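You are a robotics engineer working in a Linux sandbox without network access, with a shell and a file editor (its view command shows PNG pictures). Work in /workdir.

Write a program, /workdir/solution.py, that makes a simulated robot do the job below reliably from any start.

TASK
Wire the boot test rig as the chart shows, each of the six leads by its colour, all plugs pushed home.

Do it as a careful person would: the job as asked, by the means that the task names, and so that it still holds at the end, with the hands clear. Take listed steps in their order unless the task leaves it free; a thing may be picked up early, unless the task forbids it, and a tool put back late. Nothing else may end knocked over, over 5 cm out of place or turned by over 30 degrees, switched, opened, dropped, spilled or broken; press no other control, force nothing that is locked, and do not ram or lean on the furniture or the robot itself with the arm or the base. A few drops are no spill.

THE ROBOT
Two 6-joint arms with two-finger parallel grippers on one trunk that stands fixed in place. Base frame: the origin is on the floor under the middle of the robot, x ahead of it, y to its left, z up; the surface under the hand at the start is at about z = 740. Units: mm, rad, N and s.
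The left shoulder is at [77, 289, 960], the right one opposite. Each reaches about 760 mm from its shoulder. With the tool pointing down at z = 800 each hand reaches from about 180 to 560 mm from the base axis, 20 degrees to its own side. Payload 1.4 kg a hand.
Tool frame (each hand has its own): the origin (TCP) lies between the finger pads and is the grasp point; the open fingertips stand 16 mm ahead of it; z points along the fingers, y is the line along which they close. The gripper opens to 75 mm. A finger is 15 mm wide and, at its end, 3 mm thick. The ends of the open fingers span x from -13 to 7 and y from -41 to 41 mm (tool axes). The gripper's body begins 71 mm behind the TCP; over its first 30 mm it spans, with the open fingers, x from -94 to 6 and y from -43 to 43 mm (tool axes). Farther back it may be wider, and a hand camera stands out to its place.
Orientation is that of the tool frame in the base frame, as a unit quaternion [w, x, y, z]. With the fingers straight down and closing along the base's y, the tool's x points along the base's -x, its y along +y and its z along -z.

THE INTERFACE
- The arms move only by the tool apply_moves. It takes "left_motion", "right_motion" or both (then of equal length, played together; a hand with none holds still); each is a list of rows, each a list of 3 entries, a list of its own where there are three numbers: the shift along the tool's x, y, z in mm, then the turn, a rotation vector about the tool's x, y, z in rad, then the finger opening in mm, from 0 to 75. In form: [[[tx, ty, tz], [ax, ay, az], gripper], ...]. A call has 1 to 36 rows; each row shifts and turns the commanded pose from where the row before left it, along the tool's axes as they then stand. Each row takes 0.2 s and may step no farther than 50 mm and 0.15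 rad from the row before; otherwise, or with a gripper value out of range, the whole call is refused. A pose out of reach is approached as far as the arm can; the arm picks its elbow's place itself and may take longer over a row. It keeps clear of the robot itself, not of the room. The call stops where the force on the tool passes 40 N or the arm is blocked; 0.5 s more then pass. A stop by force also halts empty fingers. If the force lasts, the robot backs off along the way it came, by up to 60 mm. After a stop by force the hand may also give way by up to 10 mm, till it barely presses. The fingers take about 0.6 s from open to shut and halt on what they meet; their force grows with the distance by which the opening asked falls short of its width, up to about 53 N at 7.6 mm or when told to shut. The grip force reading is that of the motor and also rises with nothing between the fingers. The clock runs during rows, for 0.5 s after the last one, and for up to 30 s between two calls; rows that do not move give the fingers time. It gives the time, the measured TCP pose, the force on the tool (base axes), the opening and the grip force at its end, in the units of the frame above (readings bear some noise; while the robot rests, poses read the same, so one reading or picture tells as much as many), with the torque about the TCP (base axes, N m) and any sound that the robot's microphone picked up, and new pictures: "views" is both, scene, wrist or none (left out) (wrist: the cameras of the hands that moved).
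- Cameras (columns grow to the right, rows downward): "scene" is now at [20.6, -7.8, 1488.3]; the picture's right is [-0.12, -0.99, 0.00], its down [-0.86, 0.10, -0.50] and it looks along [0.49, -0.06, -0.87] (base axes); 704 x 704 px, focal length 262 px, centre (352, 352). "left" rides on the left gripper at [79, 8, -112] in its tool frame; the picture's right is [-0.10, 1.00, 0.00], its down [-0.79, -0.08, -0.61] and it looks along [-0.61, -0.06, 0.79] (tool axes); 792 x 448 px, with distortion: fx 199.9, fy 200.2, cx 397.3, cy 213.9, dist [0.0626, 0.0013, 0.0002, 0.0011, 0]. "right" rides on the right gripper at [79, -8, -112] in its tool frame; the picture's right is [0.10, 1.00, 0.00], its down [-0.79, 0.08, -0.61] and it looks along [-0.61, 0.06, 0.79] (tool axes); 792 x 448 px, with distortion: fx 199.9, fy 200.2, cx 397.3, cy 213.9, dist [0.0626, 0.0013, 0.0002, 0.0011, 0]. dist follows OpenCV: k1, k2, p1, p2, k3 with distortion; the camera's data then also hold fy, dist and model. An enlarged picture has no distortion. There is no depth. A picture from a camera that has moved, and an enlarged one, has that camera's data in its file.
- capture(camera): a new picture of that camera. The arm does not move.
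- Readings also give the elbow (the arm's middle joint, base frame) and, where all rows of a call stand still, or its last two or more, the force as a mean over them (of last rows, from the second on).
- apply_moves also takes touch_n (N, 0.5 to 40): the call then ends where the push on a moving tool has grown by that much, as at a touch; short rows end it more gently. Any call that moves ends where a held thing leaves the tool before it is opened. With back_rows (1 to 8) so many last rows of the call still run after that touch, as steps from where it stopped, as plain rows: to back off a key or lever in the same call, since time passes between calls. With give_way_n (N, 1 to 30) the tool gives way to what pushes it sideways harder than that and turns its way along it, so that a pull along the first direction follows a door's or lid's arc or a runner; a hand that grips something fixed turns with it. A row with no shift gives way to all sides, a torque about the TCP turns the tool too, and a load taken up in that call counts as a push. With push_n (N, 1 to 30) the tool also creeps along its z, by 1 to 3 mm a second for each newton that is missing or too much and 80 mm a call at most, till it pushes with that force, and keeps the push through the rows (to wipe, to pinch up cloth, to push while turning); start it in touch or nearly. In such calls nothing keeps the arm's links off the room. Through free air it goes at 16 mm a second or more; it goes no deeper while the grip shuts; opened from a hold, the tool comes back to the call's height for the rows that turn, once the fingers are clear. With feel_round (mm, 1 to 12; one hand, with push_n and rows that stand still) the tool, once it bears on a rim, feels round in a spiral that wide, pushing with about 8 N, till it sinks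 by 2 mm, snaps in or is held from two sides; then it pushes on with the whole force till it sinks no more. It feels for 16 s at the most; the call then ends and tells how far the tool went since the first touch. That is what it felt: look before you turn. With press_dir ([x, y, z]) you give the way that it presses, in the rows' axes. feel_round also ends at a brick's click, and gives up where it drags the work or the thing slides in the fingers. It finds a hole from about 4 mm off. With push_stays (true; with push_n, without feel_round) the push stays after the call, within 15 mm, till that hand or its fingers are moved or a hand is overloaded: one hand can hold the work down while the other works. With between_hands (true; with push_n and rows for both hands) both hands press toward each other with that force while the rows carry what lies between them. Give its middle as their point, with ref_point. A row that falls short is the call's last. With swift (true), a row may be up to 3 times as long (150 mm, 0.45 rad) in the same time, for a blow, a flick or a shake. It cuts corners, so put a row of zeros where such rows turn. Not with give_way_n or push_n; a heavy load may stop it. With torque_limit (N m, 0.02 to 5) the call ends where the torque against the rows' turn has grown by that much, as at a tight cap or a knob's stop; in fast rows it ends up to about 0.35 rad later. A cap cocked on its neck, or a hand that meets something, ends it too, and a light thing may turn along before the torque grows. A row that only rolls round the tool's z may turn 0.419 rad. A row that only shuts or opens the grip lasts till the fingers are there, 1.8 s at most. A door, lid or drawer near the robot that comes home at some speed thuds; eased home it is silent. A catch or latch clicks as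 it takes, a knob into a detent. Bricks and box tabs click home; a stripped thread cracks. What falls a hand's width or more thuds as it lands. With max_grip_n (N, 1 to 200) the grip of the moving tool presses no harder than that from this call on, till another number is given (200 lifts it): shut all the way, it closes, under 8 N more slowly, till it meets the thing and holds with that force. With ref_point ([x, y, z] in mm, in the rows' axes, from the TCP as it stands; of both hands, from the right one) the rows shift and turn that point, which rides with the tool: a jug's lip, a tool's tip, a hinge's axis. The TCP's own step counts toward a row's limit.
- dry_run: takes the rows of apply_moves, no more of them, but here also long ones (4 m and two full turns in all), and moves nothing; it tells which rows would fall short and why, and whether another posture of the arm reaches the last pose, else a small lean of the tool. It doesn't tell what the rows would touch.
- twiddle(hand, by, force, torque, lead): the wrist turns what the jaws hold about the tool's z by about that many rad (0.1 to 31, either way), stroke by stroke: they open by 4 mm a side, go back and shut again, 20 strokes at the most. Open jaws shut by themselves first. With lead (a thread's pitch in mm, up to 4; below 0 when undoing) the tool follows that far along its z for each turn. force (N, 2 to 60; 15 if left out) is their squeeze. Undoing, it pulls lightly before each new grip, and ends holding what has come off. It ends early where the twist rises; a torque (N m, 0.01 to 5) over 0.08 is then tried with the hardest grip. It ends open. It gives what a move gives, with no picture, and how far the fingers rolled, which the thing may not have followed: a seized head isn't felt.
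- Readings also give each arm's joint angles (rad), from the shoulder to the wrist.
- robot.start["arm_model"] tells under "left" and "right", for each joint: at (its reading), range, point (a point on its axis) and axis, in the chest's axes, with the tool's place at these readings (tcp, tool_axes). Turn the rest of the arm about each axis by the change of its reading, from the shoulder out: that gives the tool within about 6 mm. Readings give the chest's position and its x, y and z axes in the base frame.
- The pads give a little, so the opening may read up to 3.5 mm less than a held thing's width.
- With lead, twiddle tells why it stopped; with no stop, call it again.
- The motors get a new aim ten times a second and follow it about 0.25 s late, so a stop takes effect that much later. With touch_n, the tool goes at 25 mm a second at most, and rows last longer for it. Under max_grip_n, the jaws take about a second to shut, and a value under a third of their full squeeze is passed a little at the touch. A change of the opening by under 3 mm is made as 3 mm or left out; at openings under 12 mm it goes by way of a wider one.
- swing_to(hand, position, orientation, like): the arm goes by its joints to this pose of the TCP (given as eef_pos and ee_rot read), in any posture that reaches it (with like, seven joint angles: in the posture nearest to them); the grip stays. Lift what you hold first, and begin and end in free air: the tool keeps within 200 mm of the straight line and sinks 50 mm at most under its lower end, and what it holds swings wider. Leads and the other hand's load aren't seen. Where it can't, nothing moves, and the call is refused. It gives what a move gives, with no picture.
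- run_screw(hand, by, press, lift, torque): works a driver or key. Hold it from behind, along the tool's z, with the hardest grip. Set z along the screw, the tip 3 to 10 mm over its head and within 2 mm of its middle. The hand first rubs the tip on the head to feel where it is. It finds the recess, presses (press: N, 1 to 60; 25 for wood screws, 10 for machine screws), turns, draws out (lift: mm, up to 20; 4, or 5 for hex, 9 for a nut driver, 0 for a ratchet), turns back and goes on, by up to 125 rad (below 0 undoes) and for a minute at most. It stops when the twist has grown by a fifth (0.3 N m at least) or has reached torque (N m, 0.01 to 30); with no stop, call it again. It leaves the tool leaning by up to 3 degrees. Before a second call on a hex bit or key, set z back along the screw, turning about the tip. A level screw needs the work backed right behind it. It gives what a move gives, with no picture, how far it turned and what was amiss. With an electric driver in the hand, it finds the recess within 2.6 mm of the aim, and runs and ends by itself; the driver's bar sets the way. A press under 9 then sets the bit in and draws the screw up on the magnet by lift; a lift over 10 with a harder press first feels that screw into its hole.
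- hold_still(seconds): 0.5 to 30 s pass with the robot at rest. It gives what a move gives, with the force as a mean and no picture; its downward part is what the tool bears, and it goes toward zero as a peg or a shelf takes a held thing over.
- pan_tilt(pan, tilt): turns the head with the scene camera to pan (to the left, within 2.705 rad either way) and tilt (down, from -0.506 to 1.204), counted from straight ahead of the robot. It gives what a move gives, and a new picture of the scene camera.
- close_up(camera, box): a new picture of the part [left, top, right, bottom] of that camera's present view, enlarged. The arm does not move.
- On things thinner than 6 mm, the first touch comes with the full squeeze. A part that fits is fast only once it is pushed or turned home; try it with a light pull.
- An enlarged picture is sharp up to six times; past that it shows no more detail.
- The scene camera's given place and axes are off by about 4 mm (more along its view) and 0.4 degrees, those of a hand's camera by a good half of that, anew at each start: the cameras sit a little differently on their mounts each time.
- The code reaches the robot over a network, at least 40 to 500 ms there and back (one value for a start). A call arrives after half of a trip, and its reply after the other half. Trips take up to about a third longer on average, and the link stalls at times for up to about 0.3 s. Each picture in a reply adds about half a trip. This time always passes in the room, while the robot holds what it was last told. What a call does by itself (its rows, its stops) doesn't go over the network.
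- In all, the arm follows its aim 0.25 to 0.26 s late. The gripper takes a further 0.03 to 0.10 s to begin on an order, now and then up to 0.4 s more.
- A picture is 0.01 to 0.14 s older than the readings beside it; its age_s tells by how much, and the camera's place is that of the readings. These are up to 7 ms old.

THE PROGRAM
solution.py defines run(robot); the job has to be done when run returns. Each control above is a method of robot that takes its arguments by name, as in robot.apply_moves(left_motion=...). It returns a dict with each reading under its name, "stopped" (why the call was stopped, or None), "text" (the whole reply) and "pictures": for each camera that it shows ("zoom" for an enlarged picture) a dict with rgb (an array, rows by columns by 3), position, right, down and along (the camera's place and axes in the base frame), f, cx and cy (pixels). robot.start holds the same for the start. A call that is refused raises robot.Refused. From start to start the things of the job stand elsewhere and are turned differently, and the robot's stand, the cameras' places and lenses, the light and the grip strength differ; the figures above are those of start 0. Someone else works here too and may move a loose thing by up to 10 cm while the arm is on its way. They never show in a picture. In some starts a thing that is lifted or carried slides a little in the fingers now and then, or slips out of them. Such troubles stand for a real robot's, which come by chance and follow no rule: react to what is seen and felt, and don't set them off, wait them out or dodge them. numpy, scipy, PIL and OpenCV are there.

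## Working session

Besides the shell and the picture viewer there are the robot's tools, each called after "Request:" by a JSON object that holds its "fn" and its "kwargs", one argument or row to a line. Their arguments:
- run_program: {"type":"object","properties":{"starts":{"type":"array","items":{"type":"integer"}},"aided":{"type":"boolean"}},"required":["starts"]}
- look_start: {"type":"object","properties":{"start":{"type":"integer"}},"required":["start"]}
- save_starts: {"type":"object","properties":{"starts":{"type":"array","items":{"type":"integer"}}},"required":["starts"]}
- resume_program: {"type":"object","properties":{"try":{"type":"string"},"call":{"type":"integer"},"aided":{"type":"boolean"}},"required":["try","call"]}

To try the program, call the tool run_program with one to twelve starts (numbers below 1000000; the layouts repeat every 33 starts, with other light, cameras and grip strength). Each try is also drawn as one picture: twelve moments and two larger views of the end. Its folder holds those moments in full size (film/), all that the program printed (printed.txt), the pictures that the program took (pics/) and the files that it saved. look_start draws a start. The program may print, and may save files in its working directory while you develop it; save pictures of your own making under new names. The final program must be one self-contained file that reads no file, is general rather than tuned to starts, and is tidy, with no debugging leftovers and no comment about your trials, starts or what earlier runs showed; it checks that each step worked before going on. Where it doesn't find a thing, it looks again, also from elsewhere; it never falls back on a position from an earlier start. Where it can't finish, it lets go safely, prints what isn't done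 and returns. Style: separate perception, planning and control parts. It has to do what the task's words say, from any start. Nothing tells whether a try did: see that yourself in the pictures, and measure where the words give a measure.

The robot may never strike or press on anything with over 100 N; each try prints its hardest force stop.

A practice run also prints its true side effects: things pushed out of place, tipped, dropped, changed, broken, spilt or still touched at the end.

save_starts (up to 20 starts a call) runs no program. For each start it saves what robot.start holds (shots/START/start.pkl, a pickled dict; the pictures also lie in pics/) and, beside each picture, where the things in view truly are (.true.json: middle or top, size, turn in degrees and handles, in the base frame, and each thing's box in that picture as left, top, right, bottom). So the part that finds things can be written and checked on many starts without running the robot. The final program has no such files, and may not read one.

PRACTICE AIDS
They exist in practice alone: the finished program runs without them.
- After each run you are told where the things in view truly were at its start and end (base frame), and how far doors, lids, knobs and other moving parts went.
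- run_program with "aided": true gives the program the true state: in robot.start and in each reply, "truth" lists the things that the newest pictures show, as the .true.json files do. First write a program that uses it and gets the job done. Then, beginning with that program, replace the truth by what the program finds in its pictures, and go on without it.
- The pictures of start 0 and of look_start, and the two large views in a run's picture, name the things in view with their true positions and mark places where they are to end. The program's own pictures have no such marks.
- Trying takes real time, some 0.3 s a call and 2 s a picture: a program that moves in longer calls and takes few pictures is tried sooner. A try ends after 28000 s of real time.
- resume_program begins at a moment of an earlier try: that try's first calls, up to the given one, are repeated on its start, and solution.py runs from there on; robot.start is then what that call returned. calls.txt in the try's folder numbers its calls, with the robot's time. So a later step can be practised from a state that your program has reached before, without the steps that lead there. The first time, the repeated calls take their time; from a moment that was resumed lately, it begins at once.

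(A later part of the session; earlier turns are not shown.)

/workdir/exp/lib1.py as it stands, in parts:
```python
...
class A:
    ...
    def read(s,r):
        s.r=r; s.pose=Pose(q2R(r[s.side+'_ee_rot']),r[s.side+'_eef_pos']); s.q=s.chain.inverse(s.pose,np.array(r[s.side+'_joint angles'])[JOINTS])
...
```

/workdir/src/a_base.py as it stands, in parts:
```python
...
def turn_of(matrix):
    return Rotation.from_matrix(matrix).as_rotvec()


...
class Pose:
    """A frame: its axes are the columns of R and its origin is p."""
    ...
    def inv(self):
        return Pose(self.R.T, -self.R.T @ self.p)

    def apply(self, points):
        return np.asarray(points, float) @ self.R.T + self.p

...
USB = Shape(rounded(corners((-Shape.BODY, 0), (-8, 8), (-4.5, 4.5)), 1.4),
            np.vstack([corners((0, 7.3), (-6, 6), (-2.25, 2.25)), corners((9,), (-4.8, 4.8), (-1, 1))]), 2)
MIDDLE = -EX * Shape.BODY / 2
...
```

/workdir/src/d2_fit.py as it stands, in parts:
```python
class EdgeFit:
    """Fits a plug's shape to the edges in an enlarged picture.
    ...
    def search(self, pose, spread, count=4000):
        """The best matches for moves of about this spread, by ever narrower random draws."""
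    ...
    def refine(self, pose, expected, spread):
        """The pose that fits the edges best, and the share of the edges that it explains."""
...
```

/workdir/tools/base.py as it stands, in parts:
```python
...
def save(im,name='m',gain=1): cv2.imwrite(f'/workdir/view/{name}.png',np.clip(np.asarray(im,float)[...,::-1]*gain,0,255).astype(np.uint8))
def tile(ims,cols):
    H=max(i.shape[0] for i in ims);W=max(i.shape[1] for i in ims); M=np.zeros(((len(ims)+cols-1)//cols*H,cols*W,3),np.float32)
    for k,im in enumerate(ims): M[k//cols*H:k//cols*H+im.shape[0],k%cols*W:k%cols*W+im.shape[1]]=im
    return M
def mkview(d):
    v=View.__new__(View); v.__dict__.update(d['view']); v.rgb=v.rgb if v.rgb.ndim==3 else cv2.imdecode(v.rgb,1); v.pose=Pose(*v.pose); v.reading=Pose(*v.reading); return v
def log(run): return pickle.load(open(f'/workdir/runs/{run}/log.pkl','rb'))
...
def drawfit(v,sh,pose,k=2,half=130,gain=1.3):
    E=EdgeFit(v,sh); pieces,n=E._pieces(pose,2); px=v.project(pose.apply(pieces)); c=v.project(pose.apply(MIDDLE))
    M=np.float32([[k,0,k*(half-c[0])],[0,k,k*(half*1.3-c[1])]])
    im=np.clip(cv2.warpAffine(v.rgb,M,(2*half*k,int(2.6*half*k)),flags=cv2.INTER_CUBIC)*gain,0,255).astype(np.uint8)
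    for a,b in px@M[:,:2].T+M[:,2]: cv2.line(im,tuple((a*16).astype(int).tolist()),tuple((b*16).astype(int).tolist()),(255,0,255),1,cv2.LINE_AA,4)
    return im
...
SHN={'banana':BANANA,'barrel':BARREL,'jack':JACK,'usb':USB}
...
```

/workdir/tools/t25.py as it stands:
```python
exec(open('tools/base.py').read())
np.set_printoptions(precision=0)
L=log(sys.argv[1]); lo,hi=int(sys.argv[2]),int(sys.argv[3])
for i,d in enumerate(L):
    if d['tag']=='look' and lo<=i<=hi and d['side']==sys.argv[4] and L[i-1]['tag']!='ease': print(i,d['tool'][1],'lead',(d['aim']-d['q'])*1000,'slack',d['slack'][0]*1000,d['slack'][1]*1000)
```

View /workdir/view/m.png

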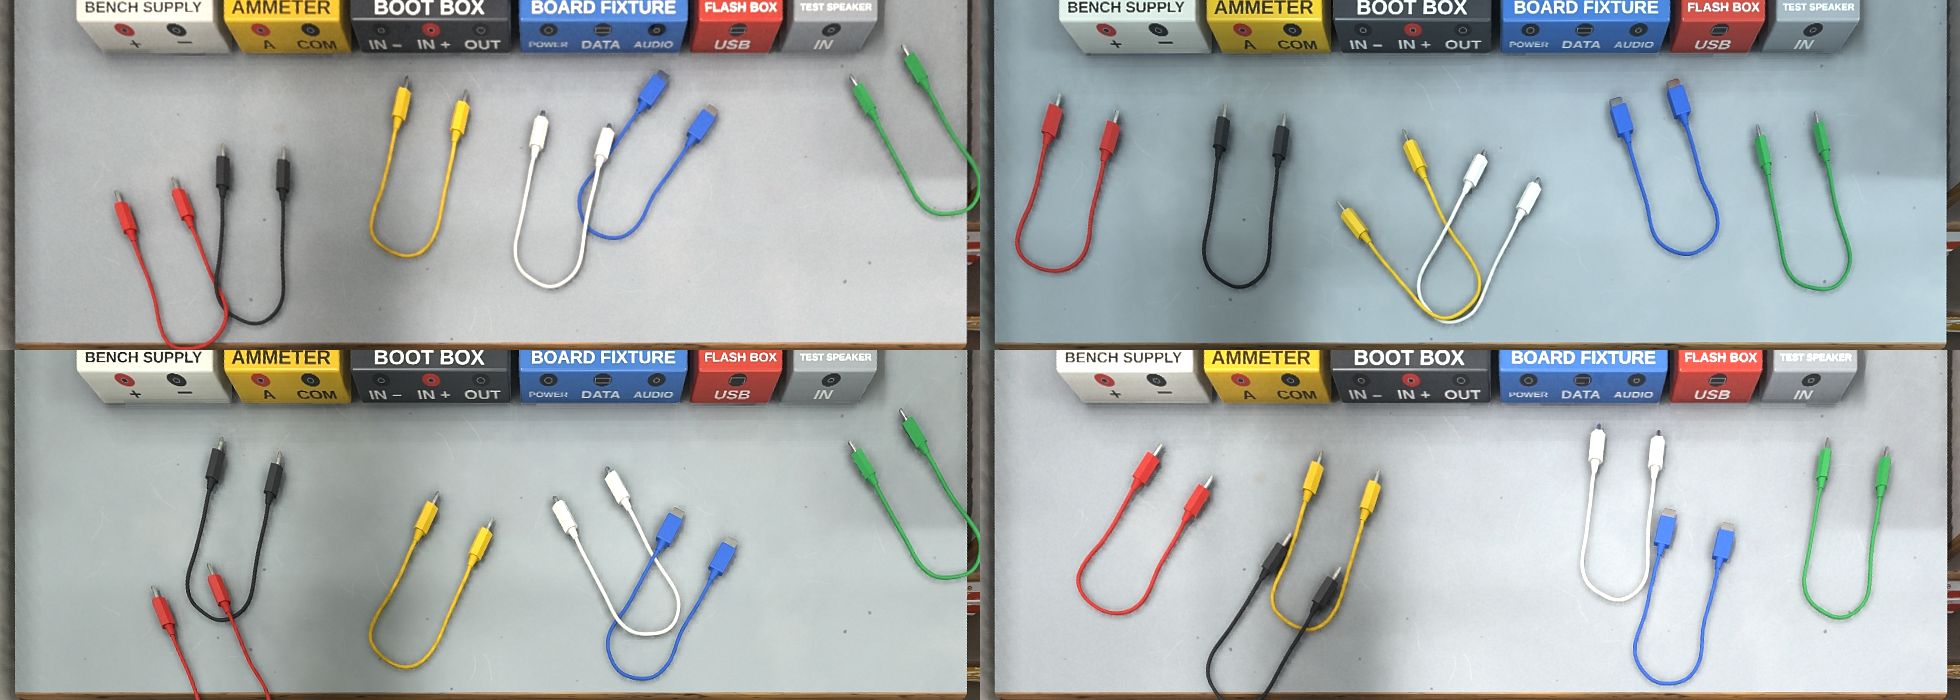

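```bash
cd /workdir && sed -n '/^survey#65 /,/^survey#114/p' runs/017_start0/trace.txt | grep -v survey | cut -c1-170;  sed -n '/^survey#111 /,/^survey#143/p' runs/017_start6/trace.txt | grep -v survey | cut -c1-170
```

```text
== blue at [-113.33 -244.79] yaw 8 right cost 0.94 tilt 30 back False -> flash USB
    look#67 t=239.8 ok=True p=[-135.95 -245.6   123.78] corr=[ 0.54  2.55 -4.47] [ 0.47 -0.08 -0.12] w=31.0
    look#68 t=243.5 ok=True p=[-133.33 -247.99   46.95] corr=[2.07 0.92 0.4 ] [ 0.04 -0.23 -0.12] w=31.0
    fit#69 usb m=0.98 p=[-112.89 -244.22    2.17] d=[ 0.51  0.5  -2.33] [-0.09 -0.9   1.89]
    look#70 t=256.9 ok=True p=[-133.55 -246.77   44.24] corr=[ 0.37 -0.4   1.01] [0.04 0.77 0.16] w=15.1
    fit#71 usb m=0.76 p=[-111.46 -244.43   32.39] d=[-2.15 -0.04 -0.41] [ 0.04 -0.75  0.04]
    look#72 t=261.7 ok=True p=[ -50.23 -248.18   49.65] corr=[1.04 1.34 3.76] [ 0.12 -0.4  -0.08] w=15.1
    fit#73 usb m=0.86 p=[ -28.83 -249.95   37.64] d=[-0.53 -0.14  0.25] [-0.78  0.14 -0.19]
    look#75 t=266.2 ok=True p=[ -30.86 -249.77   47.98] corr=[-0.37  0.21  0.5 ] [-0.01  0.38  0.03] w=15.1
      tip err [-0.41 -1.2   2.  ] [-0.15  0.07  0.04]
    look#77 t=269.6 ok=True p=[ -32.16 -247.24   45.9 ] corr=[ 0.11 -0.38 -0.33] [ 0.    0.1  -0.05] w=15.1
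      tip err [-1.71  1.19 -0.08] [-0.14  0.08 -0.21]
    push 2 tip=[   0.48 -250.13   33.56] rot=[-0.25  0.53 -0.26] f=[-6.4, -0.8, -1.0]
    push 5 tip=[   2.77 -251.07   33.97] rot=[-0.45  0.55 -0.43] f=[-8.7, -1.6, 0.3]
    look#78 t=274.2 ok=True p=[ -27.97 -248.16   46.11] corr=[-0.4   1.17 -0.09] [-0.03  0.02  0.04] w=15.1
      tip err [ 2.37  0.11 -0.12] [-0.48  0.58 -0.38]
    fit#79 usb m=0.79 p=[  -7.58 -249.65   34.57] d=[-0.95  0.16  0.6 ] [ 0.83 -0.04  0.38]
    look#81 t=282.6 ok=True p=[ -30.2  -249.94   45.8 ] corr=[ 0.44 -0.74  0.43] [-0.01  0.04  0.02] w=15.1
      tip err [-0.7  -1.46  0.46] [-0.16  0.    0.15]
    look#83 t=286.0 ok=True p=[ -30.59 -249.16   45.75] corr=[-0.06  0.24 -0.4 ] [ 0.01 -0.1   0.09] w=15.1
      tip err [-1.06 -0.61  0.47] [ 0.12 -0.13  0.18]
    push 2 tip=[   0.62 -250.57   33.91] rot=[0.03 0.81 0.16] f=[-6.2, -0.8, 1.7]
    push 5 tip=[   1.97 -250.32   34.62] rot=[-0.1   0.47  0.15] f=[-8.4, -0.4, 1.3]
    look#84 t=290.5 ok=True p=[ -27.84 -248.77   46.04] corr=[-0.4   0.04 -0.16] [ 0.15  0.03 -0.14] w=15.1
      tip err [ 1.56 -0.32  0.44] [0.05 0.5  0.01]
    fit#85 usb m=0.80 p=[  -7.31 -250.29   34.4 ] d=[ 0.13  0.03 -0.12] [0.11 0.07 0.01]
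    look#87 t=299.1 ok=True p=[ -30.52 -249.19   45.72] corr=[ 0.44 -0.39  0.36] [-0.26 -0.04  0.05] w=15.1
      tip err [-0.86 -0.66  0.32] [ 0.   -0.07  0.2 ]
    push 2 tip=[   0.51 -250.97   34.13] rot=[-0.23  0.52  0.03] f=[-5.1, -1.3, 1.4]
    push 5 tip=[   2.33 -250.38   34.47] rot=[-0.3   0.44 -0.22] f=[-7.4, -0.6, 1.3]
    look#88 t=303.6 ok=True p=[ -27.89 -248.57   46.1 ] corr=[-0.68  0.08 -0.02] [ 0.2   0.21 -0.11] w=15.1
      tip err [ 1.61 -0.33  0.34] [-0.09  0.65 -0.34]
    fit#89 usb m=0.77 p=[  -7.41 -250.3    34.5 ] d=[-0.03 -0.02  0.06] [ 0.05 -0.07 -0.03]
    look#91 t=312.1 ok=True p=[ -30.39 -248.39   45.76] corr=[ 0.67  0.23 -0.12] [-0.16 -0.2   0.15] w=15.1
      tip err [-0.76  0.05  0.43] [ 0.   -0.11  0.06]
    push 2 tip=[   0.91 -249.98   33.85] rot=[-0.12  0.6   0.05] f=[-6.6, -0.8, 2.9]
    push 5 tip=[   2.96 -250.21   34.43] rot=[-0.36  0.48  0.  ] f=[-9.2, -1.2, 2.0]
    look#92 t=316.6 ok=True p=[ -27.09 -248.29   46.09] corr=[-0.54  0.26  0.04] [0.23 0.16 0.02] w=15.1
      tip err [2.39 0.11 0.37] [-0.13  0.64  0.02]
    fit#93 usb m=0.83 p=[  -6.39 -249.95   34.53] d=[ 0.22 -0.06  0.06] [ 0.27 -0.34 -0.13]
    push 10 tip=[   6.52 -250.01   35.41] rot=[-0.19 -0.14 -0.18] f=[-13.7, 0.1, 1.7]
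    !! 322.1 ['heard: snap'] None
    push 15 tip=[  11.34 -250.35   35.9 ] rot=[-0.23 -0.94 -0.03] f=[-18.5, -0.8, 1.6]
    push 20 tip=[  12.6  -250.56   37.02] rot=[-0.31 -1.15 -0.14] f=[-25.1, -2.0, 0.3]
    look#94 t=330.8 ok=True p=[ -30.27 -248.55   73.5 ] corr=[ 0.25 -0.29 -1.16] [-0.17 -0.21 -0.06] w=29.9
    fit#95 usb m=0.90 p=[  -0.65 -249.97   34.44] d=[2.35 0.03 0.44] [-1.3   0.01 -0.18]
== blue at [-121.37 -164.8 ] yaw 60 right cost -0.44 tilt 30 back False -> fixture DATA
    look#98 t=343.2 ok=True p=[-133.24 -188.1    44.66] corr=[ 0.19 -4.03 -0.83] [-0.65 -0.19 -0.07] w=29.9
    fit#99 usb m=0.94 p=[-118.6  -166.12    4.37] d=[ 0.24 -3.06 -0.13] [-0.23  0.17 -2.13]
    look#100 t=354.3 ok=True p=[-132.09 -183.76   41.76] corr=[-0.65  0.61 -0.55] [0.04 0.14 0.1 ] w=15.1
    fit#101 usb m=0.76 p=[-118.97 -165.53   29.72] d=[-0.07 -0.   -1.19] [ 0.17 -0.03  0.09]
    look#102 t=361.1 ok=True p=[ -50.13 -118.86   49.37] corr=[1.5  0.05 2.44] [ 0.59 -0.47  0.21] w=15.1
    fit#103 usb m=0.83 p=[ -28.11 -120.24   37.81] d=[-0.49  0.06  0.29] [0.04 0.11 0.15]
    look#105 t=365.7 ok=True p=[ -32.18 -118.78   46.06] corr=[-0.46  1.07  0.33] [-0.03  0.06 -0.08] w=15.1
      tip err [-1.32 -0.2   0.15] [-0.02  0.27  0.21]
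    push 2 tip=[   0.56 -120.41   34.19] rot=[-0.23  0.47  0.13] f=[-4.9, -1.1, 0.9]
    push 5 tip=[   3.01 -120.47   34.48] rot=[-0.12  0.38  0.1 ] f=[-8.4, -0.8, 1.3]
    look#106 t=370.4 ok=True p=[ -28.61 -118.23   46.11] corr=[-0.79  0.73 -0.33] [0.06 0.18 0.05] w=15.1
      tip err [2.18 0.3  0.05] [-0.06  0.56  0.14]
    fit#107 usb m=0.70 p=[  -2.29 -119.22   32.41] d=[ 4.54  0.49 -1.68] [-2.65 -1.84  0.34]
    push 10 tip=[   8.43 -120.77   33.46] rot=[-0.88 -0.56  0.48] f=[-13.2, -0.9, 1.8]
    push 15 tip=[  10.   -121.32   34.05] rot=[-0.9  -0.75  0.49] f=[-19.4, -2.6, -0.8]
    push 20 tip=[  12.66 -122.56   34.94] rot=[-1.01 -1.22  0.36] f=[-21.8, -0.6, -0.8]
    !! 379.4 [] stopped in row 5 (right hand): the arm was blocked; the commanded pose is now the measured one
    push 26 tip=[   9.66 -120.58   33.77] rot=[-0.57 -0.55  0.27] f=[0.1, 2.9, -1.4]
    !! 382.1 [] stopped in row 9 (right hand): the arm was blocked; the commanded pose is now the measured one
    push 32 tip=[   9.15 -120.74   33.56] rot=[-0.5  -1.03  0.41] f=[0.6, 2.9, -3.8]
    look#108 t=388.2 ok=True p=[ -30.65 -123.28   75.89] corr=[-0.17  0.27 -0.83] [ 0.05 -0.08 -0.03] w=29.9
    fit#109 usb m=0.92 p=[  -5.62 -120.03   33.95] d=[-2.62 -0.03 -0.05] [0.44 1.56 0.47]
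    look#110 t=399.1 ok=True p=[ -21.   -118.93   49.47] corr=[ 0.88 -0.1   1.17] [-0.01 -0.06  0.11] w=15.1
    fit#111 usb m=0.91 p=[  -4.61 -120.38   33.63] d=[ 0.1  -0.08 -1.89] [-0.11 -0.61 -0.02]
    push 5 tip=[   5.38 -120.9    34.14] rot=[-0.54  1.    0.58] f=[-9.2, 0.9, 0.0]
    push 10 tip=[   6.86 -121.62   34.93] rot=[-0.55  0.66  0.59] f=[-15.5, -0.3, 1.3]
    push 15 tip=[   8.5  -122.44   35.75] rot=[-0.66  0.33  0.46] f=[-19.0, -1.3, 0.0]
    !! 409.0 ['heard: snap'] None
    push 20 tip=[  14.1  -123.24   36.49] rot=[-0.53 -0.58  0.3 ] f=[-20.4, -1.4, -2.1]
    look#112 t=415.5 ok=True p=[ -20.01 -124.22   79.14] corr=[-0.47 -0.52 -1.11] [ 0.06  0.02 -0.06] w=29.9
    fit#113 usb m=0.93 p=[  -0.27 -120.05   34.2 ] d=[ 2.73 -0.05  0.2 ] [0.16 0.48 0.44]
== yellow at [-43.04  73.59] yaw -4 right cost -0.12 tilt 30 back False -> boot IN+
    look#113 t=325.8 ok=True p=[-67.98  77.53  37.38] corr=[ 0.05 -0.42 -0.44] [-0.06 -0.11 -0.04] w=28.1
    fit#114 banana m=0.96 p=[-46.98  72.81   6.46] d=[-3.88 -1.05  0.4 ] [12.7  -0.67 -2.41]
    look#115 t=337.3 ok=True p=[-74.21  72.27  21.14] corr=[-0.54  0.41 -0.81] [ 0.01 -0.03 -0.01] w=12.0
    fit#116 banana m=0.87 p=[-51.44  67.72  12.42] d=[-0.08 -0.29 -0.25] [11.87 -0.29 -0.41]
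    look#117 t=341.1 ok=True p=[-56.98  38.13  31.05] corr=[0.66 0.08 1.3 ] [-0.01 -0.02  0.07] w=12.0
    fit#118 banana m=0.89 p=[-33.83  36.44  22.07] d=[ 0.1   0.12 -0.01] [ 0.13 -0.11  0.02]
    look#120 t=344.4 ok=True p=[-41.44  45.59  35.25] corr=[-0.56  0.04 -0.28] [-0.    0.19  0.13] w=12.0
      tip err [-2.31 -0.93 -7.64] [ 0.01  0.57 -0.29]
    look#122 t=347.4 ok=True p=[-41.58  44.69  40.24] corr=[-0.09 -0.28  0.39] [ 0.05 -0.13 -0.07] w=12.0
      tip err [-2.4  -1.61 -2.5 ] [-0.17  0.35  0.07]
    look#124 t=350.4 ok=True p=[-41.59  45.    40.07] corr=[-0.17 -0.07 -0.1 ] [-0.   -0.01 -0.03] w=12.0
      tip err [-2.41 -1.33 -2.65] [-0.17  0.33  0.03]
    look#126 t=353.3 ok=True p=[-41.85  45.09  38.83] corr=[-0.02  0.24 -0.28] [-0.05  0.07  0.01] w=12.0
      tip err [-2.7  -1.28 -4.03] [-0.34  0.53  0.  ]
    look#128 t=356.2 ok=True p=[-42.63  46.01  38.42] corr=[ 0.12 -0.2   0.17] [-0.04 -0.02  0.13] w=12.0
      tip err [-3.43 -0.31 -4.25] [-0.23  0.26  0.05]
    look#130 t=359.1 ok=True p=[-40.64  46.44  39.92] corr=[-0.08  0.25 -0.01] [ 0.14 -0.06 -0.  ] w=12.0
      tip err [-1.44  0.09 -2.74] [ 0.03  0.23 -0.04]
    look#132 t=362.1 ok=True p=[-42.05  45.36  38.52] corr=[ 0.1   0.2  -0.21] [ 0.01  0.06 -0.12] w=12.0
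      tip err [-2.88 -0.93 -4.24] [-0.38  0.39  0.12]
    look#134 t=365.1 ok=True p=[-42.11  45.45  40.43] corr=[-0.21 -0.51 -0.1 ] [-0.13  0.08 -0.09] w=12.0
      tip err [-2.9  -0.82 -2.2 ] [-0.14  0.19  0.11]
    look#136 t=368.0 ok=True p=[-41.31  44.69  41.25] corr=[0.32 0.56 0.17] [ 0.11 -0.07  0.12] w=12.0
      tip err [-2.12 -1.62 -1.45] [-0.15  0.29  0.05]
    look#138 t=370.9 ok=True p=[-40.61  45.21  43.26] corr=[-0.53 -0.1  -0.08] [-0.03  0.11 -0.01] w=12.0
      tip err [-1.38 -1.07  0.75] [-0.05  0.01  0.07]
    push 2 tip=[ 3.51 45.08 33.51] rot=[0.11 0.16 0.39] f=[-6.7, -4.1, 0.3]
    push 5 tip=[ 5.55 44.53 33.65] rot=[-0.22  0.31  0.32] f=[-10.3, -3.6, 0.5]
    look#139 t=374.6 ok=True p=[-33.94  46.04  42.47] corr=[-0.3   0.37  0.12] [ 0.07 -0.1   0.06] w=12.0
      tip err [ 5.26 -0.04 -0.17] [-0.16  0.21  0.38]
    fit#140 banana m=0.82 p=[-10.93  44.84  34.03] d=[-0.33  0.02  0.14] [ 1.32  0.05 -0.03]
    push 10 tip=[11.57 44.26 34.56] rot=[ 0.31 -0.54 -0.13] f=[-13.4, -2.8, 0.8]
    push 15 tip=[14.63 43.27 34.85] rot=[-0.57 -0.04  0.02] f=[-21.0, -4.7, 1.3]
    push 20 tip=[17.09 42.11 35.38] rot=[-0.53 -0.37 -0.21] f=[-26.7, -5.9, 1.2]
    !! 381.9 ['heard: snap'] None
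    push 26 tip=[22.55 41.44 36.39] rot=[-0.11 -1.05 -0.58] f=[-27.4, -3.3, -2.0]
    look#141 t=387.5 ok=True p=[-29.9   44.52  60.56] corr=[ 0.09 -1.28 -0.32] [-0.19 -0.01 -0.16] w=27.8
    fit#142 banana m=0.89 p=[ 0.28 44.97 33.8 ] d=[ 3.28 -0.03 -0.2 ] [14.08  0.01  0.11]
```

```bash
cd /workdir && cat > tools/t35.py <<'E'
exec(open('tools/base.py').read())
np.set_printoptions(precision=0)
for run in ('017_start6','017_start0','017_start21'):
  L=log(run)
  for i,d in enumerate(L[:200]):
    if d['tag']=='look' and L[i-1]['tag']=='ease' and (L[i-2]['tag']!='look' or (run[-2:]=='t6' and 118<i<140)):
        g=Pose(*L[i-1]['goal']); e=d['tool'][1]-g.p
        print(run[4:],i,d['side'][0],'q',np.round(d['q']*100),'lead',(d['aim']-d['q'])*1000,'sl',d['slack'][0]*1000,d['slack'][1]*1000,'err',np.round(e,1).tolist())
E
python tools/t35.py
```

```text
start6 11 r q [ 34.  70. 170.  25. 172.  32.] lead [ -6.  20. -11.   7.  -9. -14.] sl [ -6. -24. -11. -16.  -9. -14.] [ 5. 20. 12.  8. 11. 10.] err [-1.8, 0.4, -0.2]
start6 25 r q [  3.  62. 188.  11. 158.   4.] lead [  6.  19. -16.  14.  13.  14.] sl [ -7. -25. -16. -17.  -9. -12.] [ 6. 19. 10. 14. 13. 13.] err [-2.4, -0.7, -1.8]
start6 45 r q [-18.  62. 186.  14. 148. -14.] lead [  1.  22. -19.  10.   3.   5.] sl [ -5. -23. -19. -17.  -8. -10.] [ 2. 22. 10. 10.  4.  5.] err [-1.0, 1.4, -0.6]
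start6 59 r q [ 22.  64. 183.  15. 167.  21.] lead [ -5.  19. -12.  11.  -8.  -8.] sl [ -5. -21. -13. -17.  -8.  -8.] [ 3. 19.  9. 12.  7.  9.] err [1.0, 0.5, 1.1]
start6 73 r q [ 45.  76. 160.  30. 178.  43.] lead [ -9.  20. -11.   7. -12. -15.] sl [ -9. -22. -11. -17. -12. -14.] [ 5. 19. 11.  7.  7.  8.] err [-1.9, 0.8, 0.3]
start6 87 r q [ 57.  88. 139.  42. 183.  53.] lead [ -8.  20. -10.   5. -15. -13.] sl [ -8. -23. -10. -18. -15. -13.] [ 5. 21. 12.  6.  8.  8.] err [0.5, -0.5, 0.8]
start6 102 l q [ 39.  77. 162.  37. 174.  37.] lead [ -4.   8. -18.  14.  -5. -10.] sl [ -4. -29. -18. -12.  -6. -10.] [ 5.  8. 10. 14. 11.  7.] err [-3.5, 2.5, -4.1]
start6 120 r q [ 65. 100. 118.  55. 185.  62.] lead [ -5.  -2. -10.  16. -10. -19.] sl [ -5. -29. -10. -16. -10. -19.] [ 4.  5. 14. 15. 10.  6.] err [-0.7, -0.7, -7.3]
start6 122 r q [ 65.  99. 118.  56. 185.  61.] lead [ -3.  -0.  -8.  11.  -6. -16.] sl [ -4. -29.  -9. -16.  -8. -17.] [ 4.  5. 14. 13. 10.  6.] err [-0.9, -1.6, -2.3]
start6 124 r q [ 65.  99. 118.  56. 185.  61.] lead [ -3.   1. -10.  12.  -6. -16.] sl [ -4. -29.  -9. -16.  -8. -17.] [ 4.  5. 14. 13. 10.  6.] err [-0.9, -1.3, -2.4]
start6 126 r q [ 65.  99. 117.  56. 185.  61.] lead [ -3.  -1.  -9.  10.  -6. -16.] sl [ -4. -29.  -9. -16.  -7. -17.] [ 4.  5. 14. 12. 10.  6.] err [-1.1, -1.2, -3.7]
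start6 128 r q [ 65.  99. 118.  55. 185.  62.] lead [ -6.  -1. -14.  16.  -8. -20.] sl [ -4. -29. -11. -16.  -8. -18.] [ 4.  5. 14. 13. 10.  6.] err [-1.9, -0.3, -4.1]
start6 130 r q [ 65.  99. 117.  56. 185.  62.] lead [ -3.  -4.  -2.   9.  -6. -18.] sl [ -4. -29.  -8. -16.  -7. -18.] [ 4.  5. 14. 12. 10.  6.] err [0.1, 0.1, -2.6]
start6 132 r q [ 65.  99. 118.  56. 185.  61.] lead [ -4.  -1. -12.  13.  -7. -14.] sl [ -4. -29.  -9. -16.  -7. -16.] [ 4.  5. 14. 12. 10.  6.] err [-1.3, -1.0, -4.0]
start6 134 r q [ 65.  98. 119.  55. 185.  61.] lead [ -4.   5. -18.  20.  -5. -14.] sl [ -4. -29. -12. -16.  -7. -16.] [ 4.  5. 14. 15. 10.  6.] err [-1.4, -0.9, -2.1]
start6 136 r q [ 65.  98. 118.  56. 185.  61.] lead [ -2.   4. -15.  11.  -6. -15.] sl [ -4. -29. -13. -16.  -6. -15.] [ 4.  5. 14. 13. 10.  6.] err [-0.6, -1.6, -1.3]
start6 138 r q [ 65.  98. 118.  55. 185.  61.] lead [ -2.   8. -16.  15.  -6. -12.] sl [ -3. -29. -14. -16.  -6. -14.] [ 4.  6. 14. 14. 10.  6.] err [0.1, -1.1, 0.8]
start0 11 r q [ 53.  60. 189.  16. 184.  50.] lead [ -5.  20. -17.  10.  -6. -12.] sl [ -5. -24. -16. -15.  -6. -12.] [ 7. 20. 12. 11. 10. 10.] err [-2.8, -0.4, -1.1]
start0 27 r q [ 66.  71. 167.  28. 190.  62.] lead [ -8.  21. -17.  13. -11.  -9.] sl [ -8. -25. -17. -13. -11.  -9.] [ 5. 21.  9. 13.  9. 10.] err [-0.3, 0.7, 0.0]
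start0 42 l q [ 47.  52. 203.   7. 176.  47.] lead [ -7.  23. -27.  23. -14. -15.] sl [ -7. -24. -25. -16. -14. -15.] [ 5. 23. 12. 22. 11.  8.] err [-2.6, -0.9, -1.6]
start0 58 l q [ 70.  73. 163.  31. 186.  70.] lead [ -7.  20. -13.   6. -14. -15.] sl [ -7. -26. -13. -14. -14. -15.] [ 5. 20. 12.  6. 12.  8.] err [0.7, -1.9, 1.6]
start0 75 r q [  5.  44. 215.  -1. 161.   6.] lead [  7.  19. -18.  15.   7.  14.] sl [ -8. -22. -18. -18. -11. -10.] [ 7. 18. 12. 15.  7. 13.] err [1.1, -1.2, 2.0]
start0 81 r q [  6.  45. 215.  -3. 163.   6.] lead [  6.  19. -18.  15.   5.  14.] sl [ -8. -22. -18. -18. -11. -10.] [ 5. 19. 12. 15.  5. 12.] err [0.8, -1.5, 0.5]
start0 87 r q [  6.  45. 215.  -3. 163.   7.] lead [  9.  19. -18.  15.  12.  15.] sl [ -8. -22. -17. -18. -11. -10.] [ 7. 19. 12. 14.  8. 14.] err [0.6, -0.8, 0.3]
start0 91 r q [  6.  45. 215.  -2. 163.   7.] lead [  8.  20. -15.  10.  10.  12.] sl [ -8. -22. -17. -18. -11. -10.] [ 7. 19. 12. 13.  9. 13.] err [0.7, 0.0, 0.4]
start0 105 r q [ 41.  52. 202.   6. 180.  38.] lead [ -3.  17. -13.   9.  -7.  -4.] sl [ -3. -20. -13. -16.  -7.  -4.] [ 6. 17. 10.  9.  8. 12.] err [0.2, -0.3, 0.3]
start0 124 l q [ -4.  39. 224.  -8. 154.   1.] lead [  7.  23. -23.  21.  -0.   7.] sl [ -5. -26. -22. -10. -14. -11.] [ 6. 22.  9. 20.  3.  7.] err [-1.8, 3.4, 1.1]
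start0 140 l q [ 34.  46. 212.  -0. 171.  35.] lead [ -7.  21. -21.  18. -25. -12.] sl [ -7. -26. -22. -12. -21. -12.] [ 4. 21. 11. 18.  3.  6.] err [0.5, -0.4, 1.6]
start0 157 r q [-20.  44. 217.  -4. 150. -17.] lead [  7.  17. -16.  16.  13.  16.] sl [ -5. -25. -15. -15. -11. -10.] [ 7. 17. 11. 15. 13. 15.] err [-1.4, 0.0, 0.3]
start0 171 r q [ 28.  46. 214.  -2. 174.  26.] lead [ -4.  16. -13.   9.  -7.  -5.] sl [ -4. -25. -13. -13.  -7.  -5.] [ 7. 16. 10.  9. 12. 14.] err [0.2, 1.1, 1.1]
start0 187 l q [ 61.  63. 182.  21. 182.  60.] lead [ -3.  22. -22.  19. -22.  -9.] sl [ -3. -26. -22. -12. -22. -10.] [ 4. 21. 12. 20.  3.  7.] err [0.8, 0.9, 1.8]
start21 11 l q [ 55.  78. 155.  27. 182.  46.] lead [ -4.  27. -23.  17. -10.  -5.] sl [ -4. -26. -22. -15. -10.  -5.] [ 5. 27. 12. 16. 13.  8.] err [-0.1, -0.7, -0.0]
start21 26 r q [ 62.  99. 116.  60. 185.  56.] lead [ -8.  21. -12.   3. -12. -14.] sl [ -8. -26. -12. -13. -12. -13.] [ 6. 21. 13.  4. 13. 11.] err [-1.9, 0.2, 0.4]
start21 39 l q [ 67.  92. 128.  44. 187.  58.] lead [ -7.  28. -24.  15. -15.  -8.] sl [ -6. -27. -24. -16. -14.  -8.] [ 4. 28. 14. 15. 13.  7.] err [-0.9, -2.1, 0.2]
start21 56 l q [ 36.  62. 184.  11. 173.  29.] lead [ -7.  24. -17.   6. -13. -11.] sl [ -7. -24. -17. -19. -13. -11.] [ 4. 24. 12.  7. 11.  7.] err [-0.4, -2.2, 0.0]
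start21 72 l q [-15.  56. 197.   2. 148. -16.] lead [  8.  27. -28.  19.  18.  12.] sl [ -6. -21. -25. -15. -13. -12.] [ 7. 27.  7. 18. 17. 11.] err [-0.8, 1.2, -0.4]
start21 87 l q [ 47.  68. 172.  19. 178.  39.] lead [-10.  27. -19.   6. -15. -17.] sl [-10. -18. -20. -16. -15. -16.] [ 5. 27.  6.  7. 15.  7.] err [0.1, -3.7, 1.3]
start21 103 l q [ 18.  57. 194.   4. 164.  13.] lead [ -4.  22. -21.  15.  -9.  -6.] sl [ -4. -20. -21. -14. -10.  -7.] [ 4. 22.  8. 15. 15.  6.] err [0.8, -0.0, -0.5]
start21 118 r q [  7.  62. 190.  15. 161.   5.] lead [-12.  20. -29.  19.   2.  -8.] sl [-11. -27. -25.  -7. -15.  -8.] [ 5. 20.  8. 18.  3.  8.] err [-5.3, 1.4, -3.9]
start21 135 l q [  7.  56. 194.   5. 159.   3.] lead [  6.  19. -16.  10.  12.   4.] sl [ -5. -18. -17. -13. -11.  -8.] [ 6. 19.  8. 11. 12.  4.] err [1.8, 0.3, 1.7]
start21 175 l q [-27.  62. 184.  14. 143. -28.] lead [  5.  18. -12.  10.  10.   9.] sl [ -6. -22. -12. -16. -14. -10.] [ 4. 18. 11. 10. 10.  8.] err [0.7, 1.7, 0.2]
```

```bash
cd /workdir && python tools/t25.py 017_start6 78 150 right | cut -c1-170; python tools/t25.py 017_start6 78 150 left | cut -c1-170; sed -n '/^survey#92 /,/^survey#111/p' runs/017_start6/trace.txt | grep -v survey | cut -c1-170;  grep '!!' runs/017_start6/trace.txt
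```

```text
80 [-135.  -13.   49.] lead [  6.  24.   8. -16.  -8.  -5.] slack [ -8. -20. -16. -17. -10. -11.] [ 5. 21. 10. 12.  7.  8.]
82 [-139.  -10.   39.] lead [  4. -28.  -8.   7. -12. -10.] slack [ -8. -23. -16. -17. -10. -11.] [ 5. 21. 10. 10.  7.  8.]
84 [-51.   1.  44.] lead [ -4.  23.  17. -21.  10.   9.] slack [ -8. -23. -16. -18. -10. -11.] [ 5. 21. 12. 10.  8.  8.]
88 [-28.  -2.  43.] lead [-24.  17. -37. -95.  30. -11.] slack [ -8. -23. -10. -18. -15. -13.] [ 5. 21. 12.  6.  8.  8.]
90 [-28.  -5.  69.] lead [  6. -33.  14.  12.   9.  10.] slack [ -8. -26. -10. -18. -15. -13.] [ 5. 21. 12.  7.  8.  8.]
113 [-68.  78.  37.] lead [  1.  -3.  21. -16.  14.   1.] slack [ -9. -22. -11. -17. -14. -13.] [ 4. 16. 15.  8. 10.  6.]
115 [-74.  72.  21.] lead [  4. -57.  -9.  13.   8.   2.] slack [ -9. -29. -11. -17. -14. -13.] [ 4. 16. 15. 10. 10.  6.]
117 [-57.  38.  31.] lead [  4.  -8.  14. -13.  -4. -14.] slack [ -7. -29. -11. -16. -11. -13.] [ 4. 12. 14. 10. 10.  6.]
139 [-34.  46.  42.] lead [-23.  -1. -35. -87.  44. -11.] slack [ -3. -29. -14. -16.  -6. -14.] [ 4.  6. 14. 14. 10.  6.]
141 [-30.  45.  61.] lead [  8. -59.  21.  15.  14.   4.] slack [ -3. -34. -14. -16.  -6. -14.] [ 4.  6. 14. 14. 10.  6.]
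145 [-130.  126.   47.] lead [  5.  -3.  25. -14.  16.   1.] slack [ -6. -33. -17. -16. -11. -17.] [ 4.  5. 18. 16. 12.  5.]
147 [-136.  121.   28.] lead [  5. -62.  -0.   4.  12.   4.] slack [ -6. -37. -17. -16. -11. -17.] [ 4.  5. 18. 12. 12.  5.]
149 [-91.  94.  39.] lead [ -3.   2.  17. -16.  13.  -2.] slack [ -5. -37. -17. -16. -11. -17.] [ 4.  5. 17. 12. 12.  4.]
94 [-64. 126. 128.] lead [  3.   7. -24.  -9.   8.   1.] slack [ -6. -23. -16. -13. -11. -11.] [ 5. 18. 13. 15. 10.  8.]
95 [-58. 140.  39.] lead [ -5.   7.  13. -17.  -9. -12.] slack [ -6. -23. -16. -14. -10. -11.] [ 5. 15. 13. 15. 10.  8.]
97 [-65. 138.  34.] lead [ -5. -42. -20.  17.   8. -10.] slack [ -6. -29. -16. -14. -10. -11.] [ 5. 15. 13. 16. 10.  8.]
99 [-65. 163.  41.] lead [-6. 11.  0. -8. 11.  5.] slack [ -6. -29. -16. -12. -10. -11.] [ 5. 14. 10. 16. 11.  7.]
107 [-37. 162.  46.] lead [-19.  -1. -45. -91.  28.  -9.] slack [ -8. -29. -19. -12. -10. -11.] [ 5.  8. 10. 13. 11.  7.]
109 [-24. 160.  81.] lead [  9. -33.  14.  35.  10.   3.] slack [ -8. -30. -19. -12. -10. -11.] [ 5.  8. 10. 18. 11.  7.]
== yellow at [-33.69 132.28] yaw -12 left cost 1.02 tilt 30 back False -> ammeter COM
    look#94 t=270.2 ok=True p=[-63.67 125.56 128.34] corr=[ -4.75 -11.29   8.87] [-0.73 -3.88 -1.04] w=29.4
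    look#95 t=273.4 ok=True p=[-57.54 139.78  39.24] corr=[ 0.21  1.21 -2.98] [-0.13 -0.05 -0.04] w=29.4
    fit#96 banana m=0.99 p=[-37.12 133.13   5.59] d=[-3.53  0.12 -0.48] [-0.02 -0.32 -0.06]
    look#97 t=284.9 ok=True p=[-65.22 137.57  34.07] corr=[-1.   -0.62  0.55] [-0.    0.05 -0.1 ] w=12.2
    fit#98 banana m=0.88 p=[-40.21 131.07  21.74] d=[ 2.96 -0.8   1.27] [-0.25 -0.88 -0.67]
    look#99 t=288.8 ok=True p=[-65.38 162.74  41.23] corr=[ 0.31 -0.3  -0.16] [-0.08  0.1   0.16] w=12.2
    fit#100 banana m=0.90 p=[-39.64 162.07  28.77] d=[-0.03 -0.01  0.01] [ 0.08  0.   -0.04]
    look#102 t=292.1 ok=True p=[-46.74 164.34  42.09] corr=[-1.15  1.59 -0.35] [ 0.06 -0.08  0.06] w=12.2
      tip err [-5.13  2.52 -4.52] [ 0.08  0.62 -0.06]
    look#104 t=295.0 ok=True p=[-44.49 160.28  45.44] corr=[-0.11 -0.03 -0.2 ] [ 0.02  0.13 -0.16] w=12.2
      tip err [-2.75 -1.61 -0.73] [ 0.18  0.   -0.19]
    look#106 t=297.9 ok=True p=[-44.45 160.75  46.36] corr=[0.25 0.11 0.33] [-0.15 -0.12  0.09] w=12.2
      tip err [-2.71 -1.01  0.19] [ 0.29  0.02 -0.06]
    push 2 tip=[  1.67 161.53  33.74] rot=[ 0.07  0.02 -0.06] f=[-4.4, 0.6, 0.3]
    push 5 tip=[  6.04 160.05  33.99] rot=[-0.33 -0.15 -0.2 ] f=[-8.7, 1.4, 0.8]
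    look#107 t=301.6 ok=True p=[-36.63 161.91  45.86] corr=[-0.89  0.86 -0.17] [ 0.24  0.03 -0.  ] w=12.2
      tip err [ 5.14 -0.05 -0.2 ] [-0.09 -0.12 -0.2 ]
    fit#108 banana m=0.85 p=[-11.26 161.07  34.01] d=[-0.53  0.06  0.25] [0.2  0.07 0.03]
    push 10 tip=[ 11.75 160.39  34.26] rot=[-0.17 -0.48  0.18] f=[-14.2, 1.7, -0.3]
    push 15 tip=[ 15.1  160.12  34.65] rot=[ 0.06 -0.26 -0.13] f=[-22.2, 1.7, 1.6]
    push 20 tip=[ 16.75 160.24  35.24] rot=[-0.07 -0.45 -0.05] f=[-21.9, 0.3, -0.1]
    !! 308.9 ['heard: snap'] stopped in row 5 (left hand): the arm was blocked; the commanded pose is now the measured one
    push 26 tip=[ 18.07 162.67  35.56] rot=[-0.12 -0.85  0.02] f=[-1.3, -0.4, 1.9]
    look#109 t=313.9 ok=True p=[-24.42 159.91  80.53] corr=[-0.04 -0.28  1.15] [-0.09  0.1  -0.07] w=28.3
    fit#110 banana m=0.97 p=[ -0.01 161.02  33.9 ] d=[ 2.99  0.02 -0.1 ] [ 0.45 -0.46 -0.28]
    !! 41.6 ['heard: snap'] None
    !! 88.9 ['heard: snap'] None
    !! 132.7 ['heard: snap'] stopped in row 5 (right hand): the arm was blocked; the commanded pose is now the measured one
    !! 173.3 ['heard: snap'] None
    !! 209.9 ['heard: snap'] None
    !! 252.9 ['heard: snap'] None
    !! 308.9 ['heard: snap'] stopped in row 5 (left hand): the arm was blocked; the commanded pose is now the measured one
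    !! 381.9 ['heard: snap'] None
```

```bash
cd /workdir && cat > tools/t36.py <<'E'
exec(open('tools/base.py').read())
for run,ns in (('017_start0',(71,79,101,103,107)),('017_start21',(28,29))):
  L=log(run)
  for n in ns:
    d=L[n];v=mkview(d);E=EdgeFit(v,SHN[d['shape']]);ex=Pose(*d['expected']);reach,spread=d['args']
    print(n,d['shape'])
    for p in [ex]+E.search(ex,reach):
        q,m=E.refine(p,ex,spread); e=ex.inv()@q; print('   ',round(m,2),e.apply(MIDDLE)-MIDDLE,np.degrees(turn_of(e.R)))
L=log('017_start0')
save(tile([drawfit(mkview(L[n]),USB,Pose(*L[n][k]),k=2,half=120) for n,k in ((103,'found'),(107,'expected'),(107,'found'))],3))
E
python tools/t36.py
```

```text
71 usb
    0.47 [ 3.52 -0.01 -1.38] [ 0.15 -0.43  0.39]
    0.81 [-2.16 -0.05 -0.59] [ 0.07 -0.74  0.04]
    0.81 [-2.15 -0.05 -0.59] [ 0.07 -0.74  0.04]
    0.81 [-2.15 -0.05 -0.59] [ 0.07 -0.74  0.04]
    0.81 [-2.16 -0.05 -0.59] [ 0.07 -0.74  0.04]
79 usb
    0.78 [-1.02  0.07  0.62] [ 0.74 -0.01  0.38]
    0.85 [ 1.35  0.1  -0.66] [ 0.83 -0.58  0.14]
    0.68 [ 1.25  0.13 -0.4 ] [ 1.47 -1.29  0.19]
    0.7 [ 1.25  0.13 -0.41] [ 1.56 -1.27  0.2 ]
    0.78 [-1.03  0.06  0.62] [ 0.73 -0.01  0.38]
101 usb
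    0.45 [-1.23 -0.03  0.88] [-0.21 -0.04 -0.06]
    0.73 [-0.08 -0.02 -1.19] [ 0.21 -0.03  0.1 ]
    0.71 [ 0.04 -0.04 -1.25] [ 0.19 -0.06  0.01]
    0.71 [ 0.04 -0.04 -1.25] [ 0.19 -0.06  0.01]
    0.73 [-0.07 -0.02 -1.19] [ 0.21 -0.03  0.09]
103 usb
    0.81 [-0.55  0.03  0.34] [0.04 0.13 0.16]
    0.78 [ 0.4   0.03 -0.16] [-0.11 -0.1   0.03]
    0.73 [ 3.08  0.32 -1.57] [-0.79 -0.79  0.48]
    0.8 [ 1.18  0.07 -0.57] [-0.13 -0.31  0.02]
    0.82 [ 1.16  0.04 -0.56] [-0.23 -0.3  -0.05]
107 usb
    0.81 [ 1.22  0.03 -0.59] [ 0.57 -0.53 -0.24]
    0.73 [ 3.51  0.4  -1.78] [-0.55 -1.09  0.5 ]
    0.68 [ 2.95  0.37 -1.49] [ 0.42 -0.92  0.5 ]
    0.81 [ 0.15 -0.01 -0.02] [-1.25 -0.27 -0.33]
    0.67 [ 4.52  0.41 -2.14] [-1.87 -1.77  0.46]
28 barrel
    0.43 [-0.3  -0.   -0.06] [ 4.05  2.15 -0.76]
    0.48 [ 1.8  0.3 -1.7] [18.12  3.56  0.49]
    0.48 [ 1.83  0.29 -1.71] [17.94  3.49  0.48]
    0.48 [ 1.49  0.36 -1.58] [19.23  3.86  0.57]
    0.47 [ 1.81  0.3  -1.7 ] [17.99  3.51  0.48]
29 barrel
    0.43 [-0.73 -0.01  0.08] [ 5.02  2.01 -0.64]
    0.49 [10.96 -0.46 -6.02] [17.5   0.93  1.14]
    0.45 [10.75 -0.44 -5.91] [17.67  1.09  1.09]
    0.52 [ 2.43  0.36 -1.42] [17.41  1.41  1.05]
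    0.45 [10.76 -0.44 -5.91] [17.66  1.08  1.09]
```

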